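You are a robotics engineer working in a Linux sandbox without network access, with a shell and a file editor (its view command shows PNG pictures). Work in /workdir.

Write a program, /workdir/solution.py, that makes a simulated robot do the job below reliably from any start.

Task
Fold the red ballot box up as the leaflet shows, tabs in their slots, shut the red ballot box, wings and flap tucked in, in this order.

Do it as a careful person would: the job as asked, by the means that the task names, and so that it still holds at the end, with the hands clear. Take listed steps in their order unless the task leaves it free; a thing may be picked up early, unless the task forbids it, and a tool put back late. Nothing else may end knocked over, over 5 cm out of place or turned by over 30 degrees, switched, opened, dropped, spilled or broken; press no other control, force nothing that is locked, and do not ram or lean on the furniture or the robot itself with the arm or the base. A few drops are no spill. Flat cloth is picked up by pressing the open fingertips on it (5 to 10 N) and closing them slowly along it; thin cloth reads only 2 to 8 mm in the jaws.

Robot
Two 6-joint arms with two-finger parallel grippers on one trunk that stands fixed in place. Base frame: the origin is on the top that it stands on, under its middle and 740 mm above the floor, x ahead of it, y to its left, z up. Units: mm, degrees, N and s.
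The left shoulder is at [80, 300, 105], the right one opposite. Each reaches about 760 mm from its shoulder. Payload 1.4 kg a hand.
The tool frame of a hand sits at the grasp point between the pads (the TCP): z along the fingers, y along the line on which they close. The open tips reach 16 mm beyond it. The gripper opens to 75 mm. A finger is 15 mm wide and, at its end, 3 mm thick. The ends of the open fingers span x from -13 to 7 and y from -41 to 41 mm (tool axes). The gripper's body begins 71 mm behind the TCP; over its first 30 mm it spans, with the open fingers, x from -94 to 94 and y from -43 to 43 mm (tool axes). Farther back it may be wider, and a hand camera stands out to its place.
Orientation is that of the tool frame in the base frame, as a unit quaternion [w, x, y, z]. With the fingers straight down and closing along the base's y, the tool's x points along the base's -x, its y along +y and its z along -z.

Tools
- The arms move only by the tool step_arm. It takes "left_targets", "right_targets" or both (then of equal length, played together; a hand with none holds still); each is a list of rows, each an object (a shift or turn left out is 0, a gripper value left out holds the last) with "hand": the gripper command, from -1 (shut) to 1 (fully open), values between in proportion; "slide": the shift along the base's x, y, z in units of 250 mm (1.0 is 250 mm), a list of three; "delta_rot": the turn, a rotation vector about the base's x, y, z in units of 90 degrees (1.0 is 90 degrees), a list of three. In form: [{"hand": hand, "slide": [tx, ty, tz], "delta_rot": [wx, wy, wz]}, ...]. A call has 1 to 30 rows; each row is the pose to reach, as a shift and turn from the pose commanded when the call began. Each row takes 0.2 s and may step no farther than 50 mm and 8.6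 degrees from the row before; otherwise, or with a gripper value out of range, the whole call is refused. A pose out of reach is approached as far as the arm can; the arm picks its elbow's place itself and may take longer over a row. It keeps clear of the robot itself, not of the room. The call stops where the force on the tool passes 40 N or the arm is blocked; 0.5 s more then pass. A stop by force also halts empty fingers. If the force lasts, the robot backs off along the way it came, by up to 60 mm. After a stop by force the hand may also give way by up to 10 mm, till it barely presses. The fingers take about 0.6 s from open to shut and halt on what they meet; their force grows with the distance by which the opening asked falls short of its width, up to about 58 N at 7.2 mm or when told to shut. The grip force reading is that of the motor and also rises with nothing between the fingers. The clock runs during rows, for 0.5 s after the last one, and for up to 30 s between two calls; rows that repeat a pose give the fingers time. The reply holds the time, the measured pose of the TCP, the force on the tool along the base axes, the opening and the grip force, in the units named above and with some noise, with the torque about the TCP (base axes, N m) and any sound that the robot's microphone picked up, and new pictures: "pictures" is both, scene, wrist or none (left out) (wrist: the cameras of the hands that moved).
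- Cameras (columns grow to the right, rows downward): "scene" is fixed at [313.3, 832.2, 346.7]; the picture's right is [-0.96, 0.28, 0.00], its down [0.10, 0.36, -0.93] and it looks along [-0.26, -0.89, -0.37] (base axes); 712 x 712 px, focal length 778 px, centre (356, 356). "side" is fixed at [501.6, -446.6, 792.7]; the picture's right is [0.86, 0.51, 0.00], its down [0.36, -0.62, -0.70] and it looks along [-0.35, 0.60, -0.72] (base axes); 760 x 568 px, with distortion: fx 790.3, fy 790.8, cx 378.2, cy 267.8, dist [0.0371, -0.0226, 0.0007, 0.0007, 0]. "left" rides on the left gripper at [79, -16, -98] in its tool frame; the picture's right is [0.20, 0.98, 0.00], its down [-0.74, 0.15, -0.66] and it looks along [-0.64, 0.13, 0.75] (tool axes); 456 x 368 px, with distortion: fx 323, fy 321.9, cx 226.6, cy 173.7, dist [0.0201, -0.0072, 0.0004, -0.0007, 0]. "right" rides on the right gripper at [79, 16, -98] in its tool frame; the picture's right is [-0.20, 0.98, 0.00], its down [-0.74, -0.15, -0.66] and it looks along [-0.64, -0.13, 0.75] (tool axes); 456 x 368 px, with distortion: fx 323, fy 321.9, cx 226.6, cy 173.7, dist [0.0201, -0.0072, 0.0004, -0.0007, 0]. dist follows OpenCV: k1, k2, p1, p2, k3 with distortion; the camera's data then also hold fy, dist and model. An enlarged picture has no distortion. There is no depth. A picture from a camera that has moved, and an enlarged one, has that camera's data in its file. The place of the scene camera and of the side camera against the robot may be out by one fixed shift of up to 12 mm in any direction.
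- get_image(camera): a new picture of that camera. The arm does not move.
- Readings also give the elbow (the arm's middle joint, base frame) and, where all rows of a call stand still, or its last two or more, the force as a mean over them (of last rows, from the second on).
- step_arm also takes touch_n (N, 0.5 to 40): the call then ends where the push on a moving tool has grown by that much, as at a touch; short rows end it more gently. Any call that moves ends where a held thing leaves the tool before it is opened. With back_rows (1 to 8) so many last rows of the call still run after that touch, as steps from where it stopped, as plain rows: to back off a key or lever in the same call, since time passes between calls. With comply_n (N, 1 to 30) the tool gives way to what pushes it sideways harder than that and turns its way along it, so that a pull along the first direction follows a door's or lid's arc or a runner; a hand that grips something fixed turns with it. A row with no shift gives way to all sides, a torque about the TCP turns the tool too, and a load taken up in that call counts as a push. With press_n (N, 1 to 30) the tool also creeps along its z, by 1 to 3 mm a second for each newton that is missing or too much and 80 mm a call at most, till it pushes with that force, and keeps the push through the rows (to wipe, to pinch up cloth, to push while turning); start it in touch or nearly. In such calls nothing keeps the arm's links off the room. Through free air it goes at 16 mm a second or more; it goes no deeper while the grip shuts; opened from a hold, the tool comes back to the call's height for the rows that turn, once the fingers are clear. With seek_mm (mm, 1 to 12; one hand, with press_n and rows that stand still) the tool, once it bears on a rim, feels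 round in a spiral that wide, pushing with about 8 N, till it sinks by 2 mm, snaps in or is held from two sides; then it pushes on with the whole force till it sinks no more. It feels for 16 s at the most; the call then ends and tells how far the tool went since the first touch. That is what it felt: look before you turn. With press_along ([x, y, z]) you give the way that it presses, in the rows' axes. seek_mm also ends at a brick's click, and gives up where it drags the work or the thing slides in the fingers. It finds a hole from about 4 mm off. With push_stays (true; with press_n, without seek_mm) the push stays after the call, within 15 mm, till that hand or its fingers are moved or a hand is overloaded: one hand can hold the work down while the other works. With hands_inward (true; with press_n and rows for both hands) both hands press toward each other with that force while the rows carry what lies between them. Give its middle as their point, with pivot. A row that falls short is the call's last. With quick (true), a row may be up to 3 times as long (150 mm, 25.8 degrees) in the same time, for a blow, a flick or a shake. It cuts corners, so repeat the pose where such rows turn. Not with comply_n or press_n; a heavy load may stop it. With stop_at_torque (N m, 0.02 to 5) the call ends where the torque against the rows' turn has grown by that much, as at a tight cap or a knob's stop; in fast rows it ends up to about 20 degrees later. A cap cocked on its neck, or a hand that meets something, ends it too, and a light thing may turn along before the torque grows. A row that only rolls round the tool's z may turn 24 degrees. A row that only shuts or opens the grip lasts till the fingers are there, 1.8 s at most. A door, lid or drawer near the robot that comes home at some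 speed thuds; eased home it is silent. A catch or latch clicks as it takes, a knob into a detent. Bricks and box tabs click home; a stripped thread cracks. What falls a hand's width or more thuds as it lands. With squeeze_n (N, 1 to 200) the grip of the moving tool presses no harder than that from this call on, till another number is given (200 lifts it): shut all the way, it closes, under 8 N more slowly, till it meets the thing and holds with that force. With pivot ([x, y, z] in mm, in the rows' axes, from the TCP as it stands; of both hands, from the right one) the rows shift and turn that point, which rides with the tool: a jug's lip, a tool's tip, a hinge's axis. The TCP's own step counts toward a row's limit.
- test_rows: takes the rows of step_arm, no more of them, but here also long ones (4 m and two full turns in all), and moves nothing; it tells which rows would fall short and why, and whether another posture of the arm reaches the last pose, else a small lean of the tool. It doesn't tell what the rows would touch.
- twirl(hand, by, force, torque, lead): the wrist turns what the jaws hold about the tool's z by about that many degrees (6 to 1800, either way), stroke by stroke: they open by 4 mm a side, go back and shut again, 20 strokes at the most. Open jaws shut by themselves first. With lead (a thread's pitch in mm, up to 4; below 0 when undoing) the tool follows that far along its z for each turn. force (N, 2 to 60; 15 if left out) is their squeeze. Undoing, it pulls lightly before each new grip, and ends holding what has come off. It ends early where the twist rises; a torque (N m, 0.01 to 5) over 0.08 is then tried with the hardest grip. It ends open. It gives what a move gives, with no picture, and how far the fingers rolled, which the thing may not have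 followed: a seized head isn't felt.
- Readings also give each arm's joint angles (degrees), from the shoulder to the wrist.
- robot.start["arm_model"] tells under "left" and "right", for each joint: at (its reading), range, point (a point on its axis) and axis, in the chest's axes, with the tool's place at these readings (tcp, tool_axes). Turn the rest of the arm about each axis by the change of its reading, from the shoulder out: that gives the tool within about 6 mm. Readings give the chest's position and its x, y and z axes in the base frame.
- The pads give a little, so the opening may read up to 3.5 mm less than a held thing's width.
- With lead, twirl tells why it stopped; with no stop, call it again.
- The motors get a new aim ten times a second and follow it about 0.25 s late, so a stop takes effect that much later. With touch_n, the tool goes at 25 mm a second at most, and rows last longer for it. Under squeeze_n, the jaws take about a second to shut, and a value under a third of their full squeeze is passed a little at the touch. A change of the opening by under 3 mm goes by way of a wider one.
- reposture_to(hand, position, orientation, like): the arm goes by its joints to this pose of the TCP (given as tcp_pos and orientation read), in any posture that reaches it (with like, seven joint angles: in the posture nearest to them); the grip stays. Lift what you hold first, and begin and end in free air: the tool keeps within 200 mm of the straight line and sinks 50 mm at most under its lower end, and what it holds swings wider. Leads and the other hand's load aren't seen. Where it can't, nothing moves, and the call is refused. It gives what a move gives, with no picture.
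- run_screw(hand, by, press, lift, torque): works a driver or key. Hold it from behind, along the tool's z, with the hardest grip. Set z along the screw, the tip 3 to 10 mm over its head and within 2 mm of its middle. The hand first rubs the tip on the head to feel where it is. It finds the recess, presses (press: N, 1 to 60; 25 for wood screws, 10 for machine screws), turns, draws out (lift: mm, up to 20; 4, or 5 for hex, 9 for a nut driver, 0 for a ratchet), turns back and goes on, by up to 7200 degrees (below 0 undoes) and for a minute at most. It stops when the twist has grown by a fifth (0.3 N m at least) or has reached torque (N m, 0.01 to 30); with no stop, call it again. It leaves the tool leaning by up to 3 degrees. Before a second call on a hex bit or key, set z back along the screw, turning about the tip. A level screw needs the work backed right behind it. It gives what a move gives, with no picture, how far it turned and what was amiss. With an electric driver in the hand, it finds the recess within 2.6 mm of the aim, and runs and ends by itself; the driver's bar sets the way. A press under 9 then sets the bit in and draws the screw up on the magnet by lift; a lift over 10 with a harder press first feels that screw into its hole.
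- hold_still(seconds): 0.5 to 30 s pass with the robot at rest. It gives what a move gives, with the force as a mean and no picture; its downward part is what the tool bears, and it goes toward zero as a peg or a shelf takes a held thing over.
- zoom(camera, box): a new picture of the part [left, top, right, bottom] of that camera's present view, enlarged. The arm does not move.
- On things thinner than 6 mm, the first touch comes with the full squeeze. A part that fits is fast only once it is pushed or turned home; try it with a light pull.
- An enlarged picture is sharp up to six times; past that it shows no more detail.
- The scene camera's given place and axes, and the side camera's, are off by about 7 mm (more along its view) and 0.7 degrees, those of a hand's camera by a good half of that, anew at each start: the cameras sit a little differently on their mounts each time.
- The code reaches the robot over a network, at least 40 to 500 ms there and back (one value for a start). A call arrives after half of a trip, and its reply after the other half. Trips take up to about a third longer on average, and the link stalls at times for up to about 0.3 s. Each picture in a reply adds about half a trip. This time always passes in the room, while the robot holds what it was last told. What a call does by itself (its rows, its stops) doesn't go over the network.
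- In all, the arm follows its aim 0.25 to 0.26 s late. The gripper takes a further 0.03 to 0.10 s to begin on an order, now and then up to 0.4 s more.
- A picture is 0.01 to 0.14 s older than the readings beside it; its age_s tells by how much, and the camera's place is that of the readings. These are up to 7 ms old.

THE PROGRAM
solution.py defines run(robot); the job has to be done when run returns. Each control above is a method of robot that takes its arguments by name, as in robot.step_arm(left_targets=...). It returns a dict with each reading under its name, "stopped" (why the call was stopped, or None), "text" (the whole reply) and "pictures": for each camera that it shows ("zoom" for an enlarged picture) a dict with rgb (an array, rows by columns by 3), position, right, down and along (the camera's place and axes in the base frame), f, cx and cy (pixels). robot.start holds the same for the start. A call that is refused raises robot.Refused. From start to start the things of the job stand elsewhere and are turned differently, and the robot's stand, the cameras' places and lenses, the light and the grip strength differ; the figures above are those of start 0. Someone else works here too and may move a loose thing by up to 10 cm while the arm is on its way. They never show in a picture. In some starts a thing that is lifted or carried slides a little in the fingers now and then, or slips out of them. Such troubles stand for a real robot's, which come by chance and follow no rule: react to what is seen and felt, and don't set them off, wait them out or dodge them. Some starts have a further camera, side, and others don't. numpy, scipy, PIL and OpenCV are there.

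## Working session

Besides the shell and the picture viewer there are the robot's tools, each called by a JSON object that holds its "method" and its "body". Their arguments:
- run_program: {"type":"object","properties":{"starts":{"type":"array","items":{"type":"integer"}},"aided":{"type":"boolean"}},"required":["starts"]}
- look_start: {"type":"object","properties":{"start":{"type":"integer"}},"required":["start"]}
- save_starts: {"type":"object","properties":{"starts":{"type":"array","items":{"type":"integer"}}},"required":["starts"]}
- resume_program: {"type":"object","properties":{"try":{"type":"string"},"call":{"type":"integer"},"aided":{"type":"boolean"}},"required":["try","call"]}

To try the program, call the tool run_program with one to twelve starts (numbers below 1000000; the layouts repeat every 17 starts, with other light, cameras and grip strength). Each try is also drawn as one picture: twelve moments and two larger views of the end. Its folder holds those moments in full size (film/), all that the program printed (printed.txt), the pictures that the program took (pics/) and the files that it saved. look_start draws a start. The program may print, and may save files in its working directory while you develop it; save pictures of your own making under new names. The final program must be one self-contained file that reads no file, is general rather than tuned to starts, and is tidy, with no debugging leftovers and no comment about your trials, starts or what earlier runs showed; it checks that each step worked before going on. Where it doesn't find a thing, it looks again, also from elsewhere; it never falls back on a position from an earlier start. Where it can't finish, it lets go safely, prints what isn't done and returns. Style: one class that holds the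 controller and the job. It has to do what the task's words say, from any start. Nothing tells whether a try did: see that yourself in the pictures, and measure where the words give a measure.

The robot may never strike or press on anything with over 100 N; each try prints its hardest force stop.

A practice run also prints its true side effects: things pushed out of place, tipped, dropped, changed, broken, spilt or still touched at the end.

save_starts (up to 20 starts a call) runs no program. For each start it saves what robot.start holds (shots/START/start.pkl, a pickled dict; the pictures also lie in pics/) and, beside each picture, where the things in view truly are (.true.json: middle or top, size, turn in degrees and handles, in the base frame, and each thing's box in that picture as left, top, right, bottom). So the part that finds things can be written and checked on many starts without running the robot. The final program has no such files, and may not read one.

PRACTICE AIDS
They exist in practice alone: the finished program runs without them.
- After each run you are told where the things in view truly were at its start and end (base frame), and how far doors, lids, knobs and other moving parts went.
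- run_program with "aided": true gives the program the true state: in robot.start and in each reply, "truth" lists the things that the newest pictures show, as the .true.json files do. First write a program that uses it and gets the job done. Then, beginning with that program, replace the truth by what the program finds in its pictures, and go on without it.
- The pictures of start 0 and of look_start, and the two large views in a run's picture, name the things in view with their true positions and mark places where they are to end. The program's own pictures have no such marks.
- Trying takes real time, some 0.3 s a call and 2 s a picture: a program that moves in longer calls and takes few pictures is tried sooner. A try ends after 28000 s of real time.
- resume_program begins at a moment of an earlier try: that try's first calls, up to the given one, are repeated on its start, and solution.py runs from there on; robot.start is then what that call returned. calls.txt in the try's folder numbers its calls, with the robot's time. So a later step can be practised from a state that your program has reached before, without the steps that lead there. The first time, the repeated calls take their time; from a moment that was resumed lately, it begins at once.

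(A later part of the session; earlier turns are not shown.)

```bash
cd /workdir && ls && wc -l dev/*.py && cat mk
```

```text
dev
dev_ctx6
dev_ctx8
lg
mk
pics
runs
shots
solution.py
start0
v
   413 dev/a_geo.py
   214 dev/b_vis.py
    85 dev/base.py
   588 dev/c_ctl.py
    26 dev/cal1.py
    33 dev/cal2.py
    32 dev/cal3.py
   642 dev/d_job.py
    49 dev/data.py
   129 dev/devkit.py
    32 dev/dry.py
     9 dev/exp.py
     9 dev/exp_full.py
    15 dev/geo.py
    39 dev/kin.py
    17 dev/mont.py
    33 dev/off.py
    60 dev/old_drag.py
    19 dev/rect.py
  1938 dev/solution_062.py
     9 dev/t_find.py
   165 dev/vis.py
  4556 total
#!/usr/bin/env python3
"mk [checkpoint.pkl]: dev build of solution.py from dev/*.py + dev/exp.py"
import sys,base64,zlib,pickle,glob
import numpy
blob='None'
if len(sys.argv)>1:
    f=sorted(glob.glob(f'/workdir/runs/{sys.argv[1]}*/ck_{sys.argv[2]}.pkl'))[-1];b=open(f,'rb').read();blob=repr(base64.b64encode(zlib.compress(b)).decode());print(f,'call',pickle.loads(b)['n'])
src=''.join(open(f'/workdir/dev/{n}.py').read() for n in('a_geo','b_vis','c_ctl','d_job','devkit','exp'))
open('/workdir/solution.py','w').write(src+'\nSTATE_BLOB='+blob+'\n');compile(src,'solution.py','exec')
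```

```bash
cd /workdir && cat dev/d_job.py
```

```text
    # ------------------------------------------------------------ pressing and pushing

    def press(self, hand, aim):
        """Brings the shut fingers down on an aim and presses with its push."""
        self.travel(hand, self.moved(aim, (0, 0, 20)))
        self.move(7, hold=1, **{hand: self.moved(aim, (0, 0, -2), 0.2)})
        self.move(12, hold=2, **{hand: self.moved(aim, (0, 0, -2), 1)})

    def here(self, hand, grip=None):
        """The aim at which a hand stays where it is, without load."""
        return self.aim(self.tip(hand), self.box_axes().T @ self.pose(hand)[1], grip=grip)

    def lift_off(self, hand, by=(0, 0, 30)):
        self.move(20, **{hand: [self.here(hand), self.moved(self.here(hand), by)]})
        self.presser = None if self.presser == hand else self.presser

    def withdraw(self):
        """Lets go of everything and draws each hand back along its fingers."""
        order = sorted(HANDS, key=lambda h: (h in (self.holder, self.presser), -self.clearance(h)))
        self.holder = self.presser = None
        for hand in order:
            gripping = self.grip[hand] < self.opening(hand) - 1
            here = self.here(hand, min(75, self.opening(hand) + 25 * gripping))
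            with suppress(Unfinished):
                if self.clearance(hand) < 40:
                    self.move(hold=3, **{hand: here})
                    self.move(15, **{hand: self.moved(self.backed(here, 50), (0, 0, 10))})
            with suppress(Unfinished):
                self.travel(hand, HOME)

    def clearance(self, hand):
        """How far a hand is from the card."""
        return card_distance(panel_frames(self.box), hand_skin(self.pose(hand), self.opening(hand))[:, :3]).min()

    def pin_floor(self, hand, points, way, leans):
        """Presses the floor down at one of some points, clear of the other hand's way and of what that folds."""
        ways = ([self.aim((*point, 2 * HALF + 6 * abs(r[2, 0])), r, (0, 0, -24), 0, angles=angles, touch=["floor"])
                 for angles in ({}, zip(NAMES[1:], way[-1].state[6:]))]
                for r in tool_turns(leans) for point in points)
        pin = self.roomiest(hand, ways, self.sweep(OTHER[hand], way[-3:]), 20)
        self.give_way(OTHER[hand], pin)
        self.press(hand, pin[0])

    def push_aim(self, crease, angle, panel, point, r, angles=(), touch=()):
        """The aim at which the shut fingers bear on a panel's outside, near a point, with a crease at an angle."""
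        angles = {crease: angle, **dict(angles)}
        place, frame = self.spot(panel, (*point, 0), angles)
        skin = BLADE_SKIN @ r.T @ frame + (*point, 0)
        depth = skin[on_panel(INDEX[panel], skin[:, :2]), 2].max()
        _, hinge, (dx, dy), _ = PANELS[crease]
        lever = abs(np.subtract(point, hinge) @ (dy, -dx))
        force = MOMENT[crease.rstrip("+-")] / lever * np.clip((angle - self.angle(crease)) / 20, 0, 1)
        return self.aim(place - (depth + HALF) * frame[:, 2], r, force * frame[:, 2], 0, angles=angles,
                        touch=[panel, *touch])

    def expect(self, angles):
        """Notes where creases should now be; the next look tells where they are."""
        self.box = self.state(angles)

    # ------------------------------------------------------------ the front wall

    def find_table_edge(self):
        """Feels for the table's far edge, beside the blank."""
        hand = "right" if self.box[1] > 0 else "left"
        frames, near, far = panel_frames(self.box), 230.0, 430.0
        lines = [block(np.arange(near + 40, far, 10), (y,), (0,)) for y in SIGN[hand] * np.arange(120, 400, 10)]
        y = next(line[0, 1] for line in lines if card_distance(frames, line).min() > 22)
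        r = self.box_axes().T @ axes((0.15, 0, -1), (0, SIGN[hand], 0))
        for _ in range(4):
            x = (near + far) / 2
            aim = self.aim(self.to_box(np.array([x, y, 15])), r, grip=0)
            self.give_way(OTHER[hand], [aim])
            self.travel(hand, aim, margin=10)
            self.move(6, hold=2, **{hand: self.moved(aim, (0, 0, -27))})
            near, far = (x, far) if self.pose(hand)[0][2] > -4.5 else (near, x)
            self.move(**{hand: aim})
        self.edge = far + 4

    def drag_ways(self, hand, stations):
        """Ways on which the shut fingers slide the blank along, by the part that lies toward their arm."""
        yaw = np.mean(stations, 0)[3]
        end, side = SIGN[hand] * np.sign([sind(yaw), cosd(yaw)])
        if abs(sind(yaw)) > 0.6:
            points, tilt = np.array([(135, 25), (135, -35), (80, -25), (80, -90), (125, 90), (30, -35)]) * (end, 1), (0, end)
        else:
            points, tilt = [(x, y) for y in ((175, 90) if side > 0 else (-85, -30)) for x in (0, 60, -60)], (-side, 0)
        for point, lean, roll in product(points, (8, 22), (90, 270, 45, 135, 225, 315, 0, 180)):
            r, point = turn(*lean * np.array(tilt)) @ turn(z=roll) @ DOWN, np.array([*point, 0])
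            places = np.array([box[:3] + turn(z=box[3]) @ point for box in stations])
            along = unit(places[-1] - places[0] + 1e-6)
            if places[:, 0].max() < self.edge - 25:
                yield [self.aim(point + (0, 0, 1 + 6 * abs(r[2, 0])), r, 3.5 * along @ turn(z=box[3]) - (0, 0, 11), 0, box=box,
                                touch=NAMES) for box in stations]

    def drag_blank(self, goal):
        """Presses on both ends of the flat blank and slides it along the table, toward (x, y, yaw)."""
        change = self.change_to(goal)
        share = 1 / max(1, np.linalg.norm(change[:2]) / 130, abs(change[3]) / 40)
        stations = self.stations((self.box[:4] + share * change)[[0, 1, 3]], 0)
        near = "left" if self.box[1] > 0 else "right"
        ways = {near: self.roomiest(near, self.drag_ways(near, stations), NO_ARM)}
        ways[OTHER[near]] = self.roomiest(OTHER[near], self.drag_ways(OTHER[near], stations), self.sweep(near, ways[near]))
        self.give_way(OTHER[near], ways[near])
        for hand, way in ways.items():
            start = self.moved(way[0], (0, 0, 0))
            start.load = (way[0].load[0] * (0, 0, 1), start.load[1])
            self.press(hand, start)
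        goals = {h: self.pose(h)[0] + way[-1].pose[0] - way[0].pose[0] for h, way in ways.items()}
        self.move(10, hold=2, **ways)
        self.box[:4] = stations[-1]
        for _ in range(3):
            lack = {h: (goals[h] - self.pose(h)[0]) @ self.box_axes() * (1, 1, 0) for h in HANDS}
            if max(map(np.linalg.norm, lack.values())) < 4:
                break
            ways = {h: [self.moved(way[-1], lack[h].clip(-20, 20), 1)] for h, way in ways.items()}
            self.move(10, hold=2, **ways)
        self.move(hold=1, **{h: self.here(h) for h in HANDS})
        self.move(**{h: self.moved(self.here(h), (0, 0, 35)) for h in HANDS})

    def overhang_lack(self, hand):
        """How much farther the blank has to go for a finger to get under its front wall, beyond the table's edge."""
        return self.edge + 14 - self.to_base((-45 * SIGN[hand], -95, 0))[0]

    def pry_ways(self, x):
        """Ways on which the fingertips bear against the front wall's cut edge, from the table up."""
        for r in blade_turns((0, 1, 0), np.roll((20, 14, 27), -self.attempt), (0, 12, -12)):
            way = []
            for angle, up in ((0, -2.5), (4, 0.5), (11, 2), (20, 3), (32, 3), (46, 3)):
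                place, frame = self.spot("front", (x, -119.3, 0), {"front": angle})
                way.append(self.aim(place, r, frame @ (0, 6.5, up), 0, (0, 2 * np.sign(r[1, 1]), 0), {"front": angle},
                                    touch=["front"]))
            yield way

    def pry_front(self, hand):
        """Takes the front wall's edge off the table by friction, while the other hand keeps the floor down."""
        way = self.roomiest(hand, (w for x in (-45, 45) for w in self.pry_ways(x * SIGN[hand])), NO_ARM, 18)
        self.pin_floor(OTHER[hand], product((-45 * SIGN[hand], 0), (25, 40)), way, (0, 20, 35))
        self.travel(hand, self.moved(way[0], (0, -6, 20)))
        offset = self.follow(hand, self.moved(way[0], (0, -6, 4)), 1.5, 3)
        self.move(6, hold=1, **{hand: self.moved(way[0], offset + (0, -4, -2))})
        self.move(6, hold=2, **{hand: self.moved(way[0], offset, 1)})
        self.follow(hand, way[1:], 4, 0, offset, (0, 0, 1))
        self.move(12, **{hand: [self.here(hand), self.moved(way[-1], (0, -45, 0))]})
        self.expect({"front": sprung(46)})
        self.lift_off(OTHER[hand], (0, 0, 40))

    def scoop_front(self, hand):
        """Gets under the front wall and folds it over, while the other hand keeps the floor down."""
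        other, x, first = OTHER[hand], -45 * SIGN[hand], self.angle("front")
        stages = [(max(-4, first - 12), -110)] + [(a, min(-104, a / 6 - 112)) for a in (12, 30, 50, 70, 90, 110, 126, 138)
                                                  if a > first]
        ways = ([self.push_aim("front", a, "front", (x, y), r) for a, y in stages]
                for r in blade_turns((0, 1, 0), (40, 46, 36) if first < 10 else (36, 28, 20), (20, -20, 10, -10, 28, -28)))
        way = self.roomiest(hand, ([self.moved(w[0], (0, -25, z)) for z in (28, 0)] + w for w in ways), NO_ARM, 18)
        points = [p for p in product((x, 0, -x), (25, 40)) if self.to_base((*p, 0))[0] < self.edge - 35]
        self.pin_floor(other, points, way, (0, 20, 35))
        self.travel(hand, way[0])
        self.follow(hand, way[1:], 2.5)
        self.move(**{hand: [self.moved(a, (0, 0, 0)) for a in way[-2:-5:-1]] + [self.moved(way[-4], (0, -35, 10))]})
        self.expect({"front": sprung(138)})
        self.lift_off(other, (0, 0, 40))

    def raise_front(self, hand):
        """Makes room for a finger under the front wall, at the table's edge if that is ahead, and folds the wall over."""
        if self.edge == np.inf and sind(self.box[3]) > 0.4 and not self.attempt:
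            self.find_table_edge()
            self.look()
        if self.edge < np.inf:
            yaw = 90 + np.interp(self.edge, (320, 360), (30, 38)) * SIGN[hand]
            self.attain("the blank does not lie at the table's edge", (),
                        lambda: abs(self.overhang_lack(hand)) < 10 and abs(self.box[3] - yaw) < 8 and abs(self.box[1]) < 55,
                        lambda: self.drag_blank((self.edge - 90, np.clip(self.box[1], -25, 25), yaw)), 5)
        elif self.angle("front") < 15:
            goal = (197, 70 * SIGN[hand], 90 + 100 * SIGN[hand])
            self.attain("the blank could not be turned", (), lambda: self.stands_at(goal), lambda: self.drag_blank(goal), 7)
            self.attain("the front wall's edge could not be lifted", ["front"], lambda: self.angle("front") > 15,
                        lambda: self.pry_front(hand), 4)
        self.scoop_front(hand)

    # ------------------------------------------------------------ the front wall as a handle

    def change_to(self, goal):
        """The shift and turn (x, y, z, yaw) from the box's place to a goal (x, y, yaw)."""
        return np.array([*(goal[:2] - self.box[:2]), 0, (goal[2] - self.box[3] + 180) % 360 - 180])

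    def stations(self, goal, bulge=0.3):
        """Places (x, y, z, yaw) of the box on its way to a goal; it keeps off the mast and the leaflet."""
        change, stations = self.change_to(goal), [self.box[:4].copy()]
        for t in np.linspace(0, 1, 2 + int(abs(change[3]) / 15))[1:]:
            box = self.box[:4] + t * change + (bulge * abs(change[3]) * sind(180 * t), 0, 0, 0)
            box[:2] += self.leaflet[:2] * min(0, self.off_leaflet(placed(panel_frames(np.r_[box, self.box[4:]]), CORNERS)).min())
            stations.append(box)
        return stations

    def stands_at(self, goal):
        lack = self.stations(goal)[-1] - self.box[:4]
        return np.linalg.norm(lack[:2]) < 12 and abs(lack[3]) < 5

    def carry_way(self, hand, stations, x, lean, need):
        """The aims of a grip on the front wall, for as many stations as it has room for."""
        best = []
        for side in (1, -1):
            way = []
            for box in stations:
                aim = self.aim((x, -56.5, 24), axes((sind(lean), 0, -cosd(lean)), (side, 0, 0)), grip=44, box=box, touch=["front"])
                aim.room = self.room(hand, [aim], NO_ARM)
                if aim.room < need:
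                    break
                way.append(aim)
            best = max(best, way, key=lambda w: (len(w), min((a.room for a in w), default=0)))
        return best

    def take_hold(self, hand, aim):
        """Grips the front wall from above."""
        over = self.moved(aim, (0, -40 * cosd(self.angle("front")), 0))
        self.give_way(OTHER[hand], [over])
        self.travel(hand, self.moved(over, (0, 0, 55)))
        offset = self.follow(hand, over, 2.5, 2)
        self.move(hold=4, **{hand: self.moved(aim, offset, grip=0)})
        self.holder, self.handle = hand, (self.to_box(aim.pose[0]), self.box_axes().T @ aim.pose[1])
        self.expect({"front": 90})

    def held_aim(self, box=None, lift=0.0, tilt=0.0, press=0.0):
        """The holding hand's aim for a place of the box, lifted, or tilted so that its + end rises."""
        (place, r), lean, pivot = self.handle, turn(y=-tilt), np.array([-98 * np.sign(tilt), 0, 0])
        return self.aim(pivot + lean @ (place - pivot) + (0, 0, lift), lean @ r, (0, 0, -press), 0, box=box)

    def carry(self, stations):
        way = [self.held_aim(box, 3) for box in stations]
        self.give_way(OTHER[self.holder], way)
        self.move(**{self.holder: way})
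        self.box[:4] = stations[-1]
        self.follow(self.holder, self.held_aim(), 2.5, 2)
        self.move(**{self.holder: self.held_aim(press=4)})

    def let_go(self):
        hand, self.holder = self.holder, None
        if hand:
            here = self.aim(self.tip(hand), self.handle[1], grip=44)
            self.give_way(OTHER[hand], [self.moved(here, (0, 0, 60))])
            self.move(hold=3, **{hand: here})
            self.move(**{hand: self.moved(here, (0, 0, 60))})
            self.look()

    def holds(self, hand, x):
        """Whether a hand has the front wall in its fingers, at about x."""
        return self.holder == hand and self.opening(hand) > 1.0 and np.linalg.norm(self.tip(hand) - (x, -56.5, 24)) < 12

    def hold(self, hand, goal, x=0, lean=0):
        """Has a hand hold the box at a goal (x, y, yaw), by a leaning grip at x; changes grips on the way if it must."""
        for need in (12, 12, 6, 0, 0, 0):
            stations = self.stations(goal)
            if not self.holds(hand, x):
                self.let_go()
                stations = self.stations(goal)
                way = self.carry_way(hand, stations, x, lean, need)
                if len(way) < len(stations):
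                    way = self.carry_way(hand, stations, 0, 0, max(need, 6))
                if not way:
                    break
                self.take_hold(hand, way[0])
< truncated lines 263-375 >
...) @ DOWN])
        way = self.roomiest(hand, ways, enough=18)
        self.travel(hand, way[0])
        self.follow(hand, way[1:], 4, 1)
        self.move(**{hand: [self.moved(a, (0, 0, 0)) for a in way[::-1]]})
        self.expect({"back": 85, "lid": -4})

    def roll_ways(self, end):
        """Ways on which one finger takes the inner wall round; a stage is the outer wall's angle, the roll, and the lean."""
        outer, top, inner = (name + MARK[end] for name in ("outer", "top", "inner"))
        first, rolled = self.angle(outer), self.angle(top) + self.angle(inner)
        stages = [(first - 14, 0, 38), (62, 10, 36), (82, 18, 32), (90, 38, 26), (90, 62, 22), (90, 86, 20), (90, 108, 16),
                  (90, 130, 10), (90, 150, 3), (90, 166, 0), (90, 180, 0)]
        for slant, y in product((8, 16, 24, 0), (-14, -26, -2)):
            def aim(place, lean, push, grip, finger, angles):
                r = turn(x=slant) @ turn(y=end * lean) @ axes((0, 0, -1), (0, -1, 0))
                return self.aim(place, r, push, grip, (0, finger * end * np.sign(r[0, 1]) * grip / 2, 0), angles,
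                                touch=[*side_panels(end), "floor"])

            way = []
            if rolled > 70:  # curled over already: the outer finger sets the wall upright first
                way = [aim((end * (x + 63 * cosd(wall)), y, 36), 30, (0, 0, 0), 75, 1, {outer: wall})
                       for x, wall in ((108, first), (100, 90))]
            for wall, roll, lean in stages[np.clip(int(rolled - 10) // 20 + 2, 7, 9) * len(way) // 2:]:
                angles = {outer: wall, top: roll / 2, inner: roll / 2}
                place, frame = self.spot(inner, (214 * end, y, -HALF), angles)
                grip = 70 if roll < 90 else (100.5 - end * place[0]) / cosd(lean)
                push = (MOMENT["inner"] / 50 * frame[:, 2] * min(1, (roll + 1) / 18) if roll < 90
                        else (-2.5 * end, 0, -2.4 * sind(roll)))
                way.append(aim(place, lean, push, grip, -1, angles))
            yield [self.moved(way[0], (25 * end, 0, 0))] + way

    def roll_side(self, hand):
        """One finger rolls the inner wall over the ears, while the other backs the outer wall."""
        end = -SIGN[hand]
        self.hold_for(hand)
        way, self.rolling = self.roomiest(hand, self.roll_ways(end), enough=18), end
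        self.travel(hand, way[0])
        rising = 5 if len(way) > 9 else 3
        offset = self.follow(hand, way[1:rising], 9, 0)
        self.follow(hand, way[rising:-1], 2, 0, offset)
        self.seat_tabs(hand, end, way[-1])

    def seat_tabs(self, hand, end, last):
        """Pinches the double wall and bears down; till the tabs click, lets the jaws slide down it; then presses its top home."""
        upright, y = self.box_axes().T @ last.pose[1], self.to_box(last.pose[0])[1]

        def bear(grip, press=0.0, z=28, step=5):
            with suppress(Unfinished):
                self.move(step, hold=2, **{hand: self.aim((95 * end, y, z), upright, (0, 0, -press), grip)})
            self.trace(hand, last, np.zeros(3), np.ones(3) * press)

        self.expect(zip(side_panels(end), ROLLED))
        for loose in (10.2, 10.8):
            bear(7, step=25)
            bear(7, 20)
            if end not in self.seated:
                bear(7, 20 + np.clip(0.85 * (31 - self.force(hand)[2]), 0, 14))
            if end not in self.seated:
                bear(7, 22, step=25)
                bear(loose, 22)
            bear(None, z=self.tip(hand)[2], step=25)
            bear(15, z=24, step=25)
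            if end in self.seated:
                break
        self.move(hold=1, **{hand: [self.aim((95 * end, y, z), upright, grip=30) for z in (28, 30, 95)]})
        self.press(hand, self.roomiest(hand, self.top_ways(end), enough=18)[0])
        self.lift_off(hand)

    def top_ways(self, end):
        """Ways to press on the top of a side wall."""
        for lean, slant, side in product((0, 10), (0, 15, -15), (1, -1)):
            r = turn(x=slant) @ turn(y=end * lean) @ axes((0, 0, -1), (side, 0, 0))
            yield [self.aim((93 * end, 0, 66), r, (0, 0, -24), 0, touch=side_panels(end))]

    def fold_side(self, hand):
        """Folds the end of the box on a hand's side."""
        end = -SIGN[hand]
        outer, top, inner, *ears = side_panels(end)
        self.attain("a side wall is not raised", [outer, *ears], lambda: self.angle(outer) > 28, lambda: self.raise_side(hand))
        self.attain("the back wall is not upright", ["back"], lambda: self.angle("back") > 84 - 3 * self.attempt or self.seated,
                    lambda: self.nudge_back(hand))
        self.attain("the tabs are not in their slots", [outer, top, inner],
                    lambda: end in self.seated, lambda: self.roll_side(hand), 4)
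        self.rolling = None

    # ------------------------------------------------------------ wings, flap and lid

    def wing_ways(self, end):
        """Ways in from the side of the upright lid; a stage is the place on the lid, opening, wing's angle, force on it.

        The finger bears low on the wing, lest the lid give way instead."""
        wing, upright = "wing" + MARK[end], {"back": 91, "lid": self.angle("lid") + 6}
        origin, lid = self.spot("lid", (0, 0, 0), upright)
        stages = ((155, 158, -28, 56, 0, 0), (124, 151, -22, 56, 0, 0), (122, 151, 12, 56, 19, 2), (109, 153, 26, 56, 50, 2.8),
                  (90, 156, 34, 56, 86, 3), (70, 160, 33, 48, 116, 3), (59, 160, 25, 34, 138, 2), (54, 160, 10.5, 11, 165, 0),
                  (54, 160, 22, 27, 161, 0), (54, 160, 36, 41, 140, 0), (56, 160, 50, 55, 120, 0), (62, 160, 68, 74, 95, 0))
        for slant in (52, 60, 44):
            r = lid @ axes((-end * sind(slant), -cosd(slant), 0), (0, 1, 0))
            yield [self.aim(origin + lid @ (x * end, y, z), r, lid @ (-end * sind(angle), 0, cosd(angle)) * force, grip,
                            (0, np.sign(r[:, 1] @ lid[:, 2]) * grip / 2, 0), {wing: angle, **upright}, touch=[wing, "lid"])
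                   for x, y, z, grip, angle, force in stages]

    def fold_wing(self, hand):
        """Sweeps a wing round with one finger, pinches it toward the lid and lets it spring back."""
        end = -SIGN[hand]
        self.hold_for(hand)
        way = self.roomiest(hand, self.wing_ways(end), enough=14)
        self.travel(hand, way[0])
        offset = self.follow(hand, way[1:7], 3, 2)
        self.follow(hand, way[7], 99, 0, offset)
        self.move(6, **{hand: [self.moved(a, offset) for a in way[8:]]})
        self.move(**{hand: self.moved(way[-1], (75 * end, 0, 45))})
        self.expect({"wing" + MARK[end]: 88, "back": 90})

    def pin_side(self, hand):
        """Presses the box down by the top of a side wall, out of the lid's way; sets the fingers anew if they have slid."""
        end, x = -SIGN[hand], 94
        if self.holder:
            self.carry(self.stations((238, 0, -90 + 2 * SIGN[hand])))
            self.let_go()
        for leeway in (3.5, 3.5, 4.5, 6, 8):
            if self.presser == hand:
                slid = end * self.tip(hand)[0] - 88  # under this load the fingers read some millimetres inward
                if abs(slid) < leeway and self.tip(hand)[2] > 62:
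                    return
                x = np.clip(x - 1.5 * np.sign(slid), 91, 97)
                self.lift_off(hand, (0, 0, 40))
                self.look()
            aim = self.aim((x * end, -5, 67), turn(y=end * 32) @ axes((0, 0, -1), (0, -1, 0)), (-3 * end, 0, -22), 0)
            self.travel(hand, self.moved(aim, (0, 0, 25)))
            offset = self.follow(hand, self.moved(aim, (0, 0, 5)), 1.2, 3) - (0, 0, 3)
            self.presser = hand
            for share in (0, 0.3, 1):
                if self.tip(hand)[2] > 58:
                    self.move(8, hold=2, **{hand: self.moved(aim, offset, share)})
            if self.tip(hand)[2] > 58:
                self.look()
        raise Unfinished("the box could not be held down")

    def flap_ways(self, end):
        """Ways on which a hand grips the flap from above and bends it, with the lid leaning back."""
        lean, flap = self.angle("back") + self.angle("lid") - 90, self.angle("flap")
        stages = [(292, 40, lean, flap, 0), (250, 40, lean, flap, 0), (250, 0, lean, flap, 0), (250, 0, -8, 30, 2.5),
                  (250, 0, -15, 58, 3), (250, 0, -20, 84, 3), (250, 0, -20, 107, 3),
                  (250, 0, -16, 85, 1.5), (250, 0, -10, 58, 0), (250, 40, -10, 58, 0), (310, 40, -10, 58, 0)]
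        for side, x, slant in product((-1, 1), (0, 20, -25), (30, 38, 44, 22)):
            way = []
            for y, grip, lean, angle, force in stages:
                angles = {"lid": 90 + lean - self.angle("back"), "flap": angle}
                place, frame = self.spot("flap", (end * (x - (y - 250) * sind(slant)), y, 0), angles)
                r = frame @ turn(x=max(0, -lean - angle - 3)) @ axes((end * sind(slant), -cosd(slant), 0), (side * end, 0, 0))
                way.append(self.aim(place, r, (0, force, -1), grip, angles=angles, touch=["flap"]))
            yield way

    def crease_flap(self, hand):
        self.pin_side(OTHER[hand])
        way = self.roomiest(hand, self.flap_ways(SIGN[hand]), enough=18)
        self.travel(hand, way[0])
        offset = self.follow(hand, way[1], 2.5, 2)
        self.move(hold=4, **{hand: self.moved(way[2], offset)})
        self.follow(hand, way[3:7], 3, 2, offset, (0, 1, 0))
        self.move(hold=1, **{hand: [self.moved(a, offset, 1) for a in way[7:9]]})
        self.move(hold=3, **{hand: self.moved(way[9], offset)})
        self.move(**{hand: self.moved(way[10], offset)})
        self.expect({"flap": 55})

    def rise(self):
        """The lid's angle over the level."""
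        return 180 - self.angle("back") - self.angle("lid")

    def lid_ways(self, end, y, stages):
        """Ways on which the rear finger takes the lid down.

        A stage gives the back wall's angle, the lid's rise, the flap's angle, the opening, and the push on lid and flap."""
        for slant, side in product((25, 35, 12), (1, -1)):
            way = []
            for back, rise, flap, grip, on_lid, on_flap in stages:
                angles = {"back": back, "lid": 180 - back - rise, "flap": flap}
                r = turn(x=np.clip(90 - rise, 0, 30)) @ turn(y=-end * slant) @ axes((0, 0, -1), (side, 0, 0))
                place, lid = self.spot("lid", (20 * end, y, -HALF), angles)
                push = on_lid * lid[:, 2] + on_flap * self.spot("flap", (0, 0, 0), angles)[1][:, 2]
                corner = (-6 * np.sign(r[2, 0]), np.sign(r[1, 1]) * (grip / 2 if grip else -2), 0)
                way.append(self.aim(place, r, push, grip, corner, angles, touch=["lid", "flap", "front"]))
            yield [self.moved(way[0], (0, 0, 55))] + way

    def crease_lid(self, hand):
        """Takes the lid nearly down and lets it come back."""
        self.pin_side(OTHER[hand])
        back, first, flap = self.angle("back"), self.rise(), self.angle("flap")
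        stages = [(back, first + 9, flap, 0, 0, 0)] + [(89, a, flap, 0, 2.4, 0) for a in (76, 54, 32, 10) if a < first]
        way = self.roomiest(hand, self.lid_ways(SIGN[hand], 212, stages), enough=18)
        self.travel(hand, way[0])
        self.move(**{hand: way[1]})
        self.follow(hand, way[2:], 2.5, 2, free=(0, 1, 1))
        self.move(12, **{hand: [self.moved(a, (0, 0, 8)) for a in way[:-4:-1]]})
        self.expect({"lid": sprung(80)})

    def shut_lid(self, hand):
        """The rear finger takes the lid down, while the front one bends the flap in behind the front wall."""
        self.pin_side(OTHER[hand])
        flap = self.angle("flap")
        stages = [(self.angle("back"), self.rise() + 16, flap, 75, 0, 0), (89, 34, flap, 75, 1, 0), (88, 33, 76, 62, 0.5, 2),
                  (86, 33, 90, 50, 0.5, 3), (83, 33, 112, 36, 1.2, 3), (83, 27, 109, 36, 1.8, 3), (84, 21, 104, 36, 2, 3),
                  (86, 21, 98, 75, 2, 0), (86, 10, 92, 75, 2.8, 0), (86, -1, 86, 75, 4, 0)]
        way = self.roomiest(hand, self.lid_ways(SIGN[hand], 202, stages), enough=18)
        self.travel(hand, way[0])
        self.move(**{hand: way[1]})
        offset = np.zeros(3)
        for aim in way[2:]:
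            offset = self.follow(hand, aim, 2.5, 2, offset, (0, 1, 1))
        self.lift_off(hand, (0, -25, 50))
        self.expect({"back": 85, "lid": 96, "flap": 82})

    # ------------------------------------------------------------ the job

    def attain(self, lack, creases, done, step, tries=3):
        """Repeats a step that moves some creases until a look shows it done."""
        for self.attempt in range(tries):
            if done():
                return
            try:
                step()
                self.look(creases)
            except Unfinished as trouble:
                print(f"Trouble: {trouble}.")
                self.withdraw()
                self.look(creases)
        if not done():
            raise Unfinished(lack)

    def survey_place(self):
        """Keeps off the space beyond a flap that points ahead, where the leaflet leans; gives the hand that begins."""
        away, right = self.box_axes()[:, 1], cosd(self.box[3]) > 0
        if away[0] > 0.4:
            self.leaflet = np.array([*away[:2], -0.5, away @ self.to_base((0, 294, 0))])
            right ^= abs(away[1]) > 0.3
        return "right" if right else "left"

    def fold_up(self, first):
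        self.attain("the front wall is not raised", ["front"], lambda: self.angle("front") > 55, lambda: self.raise_front(first))
        self.attain("the back wall is not raised", ["back", "front", "lid", "back ear+", "back ear-"],
                    lambda: self.angle("back") > 83.5 - 1.5 * self.attempt,
                    lambda: self.raise_back(first))
        for hand in (OTHER[first], first):
            if -SIGN[hand] not in self.seated:
                self.fold_side(hand)

    def shut(self, first):
        for hand in (first, OTHER[first]):
            wing = "wing" + MARK[-SIGN[hand]]
            self.attain("a wing is not folded in", [wing], lambda: self.angle(wing) > 84 - 2 * self.attempt, lambda: self.fold_wing(hand))
        hand = OTHER[first]
        self.attain("the flap is not folded", ["flap"], lambda: self.angle("flap") > 42, lambda: self.crease_flap(hand))
        self.attain("the lid is not folded", ["lid"], lambda: self.rise() < 58, lambda: self.crease_lid(hand))
        self.attain("the lid is not shut", ["lid", "flap"], lambda: self.rise() < 4, lambda: self.shut_lid(hand))
        self.lift_off(first, (-20 * SIGN[first], 0, 40))
        self.look(["lid"])

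    def work(self):
        try:
            self.calibrate()
            first = self.survey_place()
            self.fold_up(first)
            self.shut(first)
        except Unfinished as trouble:
            self.withdraw()
            print(f"Not done: {trouble}.")
```

```bash
cd /workdir && sed -n 260,378p dev/d_job.py
```

```text
                if not way:
                    break
                self.take_hold(hand, way[0])
                stations = stations[:len(way)]
            elif self.stands_at(goal):
                return
            self.carry(stations)
            self.look()
        raise Unfinished("the box could not be brought into place")

    def hold_for(self, hand):
        """Has the box held, lid away from the robot, so that a hand can work at the end on its side."""
        s = SIGN[hand]
        goal = (238, -5 * s, -90 - 15 * s)
        if self.holder == hand:
            self.carry(self.stations(goal))
        self.hold(OTHER[hand], goal, 45 * s, -33 * s)

    # ------------------------------------------------------------ the back wall

    def back_ways(self, x):
        for r in blade_turns((0, -1, 0), (54, 48, 42)):
            way = [self.push_aim("back", a, "flap", (x, y), r)
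                   for a, y in ((7, 274), (20, 270), (38, 266), (56, 262), (74, 258), (92, 250)) if a > self.angle("back") - 30]
            way += [self.push_aim("back", a, "lid", (x, y), r) for a, y in ((102, 200), (106, 145))]
            way += [self.moved(self.push_aim("back", a, "back", (x, 111), r, {"lid": min(0, 125 - a)}, ["lid"]), (0, 0, 0), push)
                    for a, push in ((108, 1), (122, 1), (136, 2), (146, 4.5), (155 + 3 * self.attempt, 5.5))]
            yield [self.moved(way[0], (0, 30, z)) for z in (30, 0)] + way

    def raise_back(self, hand):
        """One hand tilts the blank and then keeps it down; the other gets under the flap and folds the back wall over."""
        other, end = OTHER[hand], -SIGN[hand]
        if self.holder:
            self.let_go()
        self.hold(hand, (205, -95 * end, 90 - 105 * end))
        way = self.roomiest(other, self.back_ways(52 * end))
        self.travel(other, way[0])
        if self.angle("back") < 20:
            self.follow(hand, self.held_aim(tilt=12 * end), 3, 2, free=(0, 0, 1))
        self.follow(other, way[1:3], 3, 1)
        self.move(**{hand: self.held_aim()})
        here, self.holder = self.aim(self.tip(hand), self.handle[1], grip=44), None
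        self.move(hold=3, **{hand: here})
        self.move(**{hand: self.moved(here, (0, 0, 60))})
        upright, aslant = (self.aim((48 * end, -22, 2), turn(x=lean) @ axes((0, 0, -1), (-end, 0, 0)), (0, 0, -20), 0,
                                    touch=["floor"]) for lean in (8, 38))
        self.press(hand, upright)
        self.follow(other, way[3:-5], 8, 0)
        self.move(10, **{hand: aslant})
        self.follow(other, way[-5:], 2)
        self.move(**{other: [self.moved(a, (0, 0, 0)) for a in way[:-6:-2]] + [self.moved(way[-5], (0, 60, 10))]})
        self.expect({"front": 66, "back": sprung(148), "lid": -8, "back ear+": -12, "back ear-": -12})
        self.move(10, **{hand: upright})
        self.lift_off(hand, (0, 0, 80))

    # ------------------------------------------------------------ ears and side walls

    def ear_ways(self, wall, end, goal):
        """Ways to push an ear round to an angle, while the leaning hand goes from one heading to another."""
        name, side = f"{wall} ear{MARK[end]}", 1 if wall == "back" else -1
        first, touch = self.angle(name) - 12, ["floor", "outer" + MARK[end]]
        for lean, (start, stop), roll in product((40, 50, 30, 60), ((-12, 40), (15, 40), (0, 0)), range(0, 360, 45)):
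            way = [self.push_aim(name, angle, name, (134 * end, 76 * side),
                                 turn(z=-end * side * heading) @ turn(y=end * lean) @ turn(z=roll) @ DOWN, (), touch)
                   for angle, heading in np.linspace((first, start), (goal, stop), 2 + int((goal - first) / 26))]
            yield [self.backed(way[0], 40)] + way

    def fold_ear(self, hand, wall):
        """Folds an ear far in, so that it springs back to a right angle; one that is bent back is first brought forward."""
        end = -SIGN[hand]
        name = f"{wall} ear{MARK[end]}"
        self.hold_for(hand)
        for goal in (45, 162) if self.angle(name) < -12 else (162,):
            way = self.roomiest(hand, self.ear_ways(wall, end, goal), enough=16 if goal < 90 else 9)
            self.travel(hand, way[0])
            self.follow(hand, way[1:], 2)
            self.expect({name: sprung(goal) - 6})
            back = [self.moved(a, (0, 0, 0)) for a in way[::-1] if a.state[STATE[name]] > self.angle(name) - 28]
            self.move(12, **{hand: back + [self.backed(back[-1], 50)]})

    def fold_ears(self, hand):
        """Folds in both ears at a hand's end; work on one may drag the other back."""
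        ears = side_panels(-SIGN[hand])[3:]
        for ear, other in (ears, ears[::-1]) * 2:
            self.attain(f"the {ear[:-1]} is not folded in", [ear, other], lambda: self.angle(ear) > 77,
                        lambda: self.fold_ear(hand, ear.split()[0]))

    def side_ways(self, end):
        outer, inner = "outer" + MARK[end], "inner" + MARK[end]
        for y, r in product((0, 30, -30), blade_turns((-end, 0, 0), (54, 48, 42))):
            way = [self.push_aim(outer, a, inner, (x * end, y), r) for a, x in ((9, 216), (28, 213), (50, 210), (72, 208), (92, 205))]
            yield [self.moved(way[0], (30 * end, 0, z)) for z in (30, 0)] + way

    def raise_side(self, hand):
        """The holding hand tilts the box; the other gets under the side wall and folds it up."""
        end = -SIGN[hand]
        self.fold_ears(hand)
        self.hold_for(hand)
        way = self.roomiest(hand, self.side_ways(end), enough=18)
        self.travel(hand, way[0])
        self.follow(self.holder, self.held_aim(tilt=8 * end), 3, 2, free=(0, 0, 1))
        self.follow(hand, way[1:3], 3, 1)
        self.move(**{self.holder: self.held_aim(press=4)})
        self.follow(hand, way[3:], 3, 1)
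        self.move(**{hand: [self.moved(a, (12 * end, 0, -8)) for a in way[:-4:-1]] + [self.moved(way[-3], (45 * end, 0, -10))]})
        self.expect({"outer" + MARK[end]: 42, "top" + MARK[end]: 4})

    def nudge_back(self, hand):
        """Pushes the back wall upright by its wing, so that its ears lie low enough for the side walls."""
        end = -SIGN[hand]
        wing = "wing" + MARK[end]
        self.hold_for(hand)
        ways = ([self.push_aim("back", a, wing, (122 * end, 186), r, angles, ["lid"])
                 for a, angles in ((self.angle("back") - 10, {}), (85, {}), (96, {"lid": 4, wing: 4}))]
                for back, slant, roll in product((20, 8, -4), (50, 65, 35), range(0, 360, 45))
                for r in [turn(x=-back) @ turn(y=end * slant) @ turn(z=roll) @ DOWN])
        way = self.roomiest(hand, ways, enough=18)
        self.travel(hand, way[0])
        self.follow(hand, way[1:], 4, 1)
```

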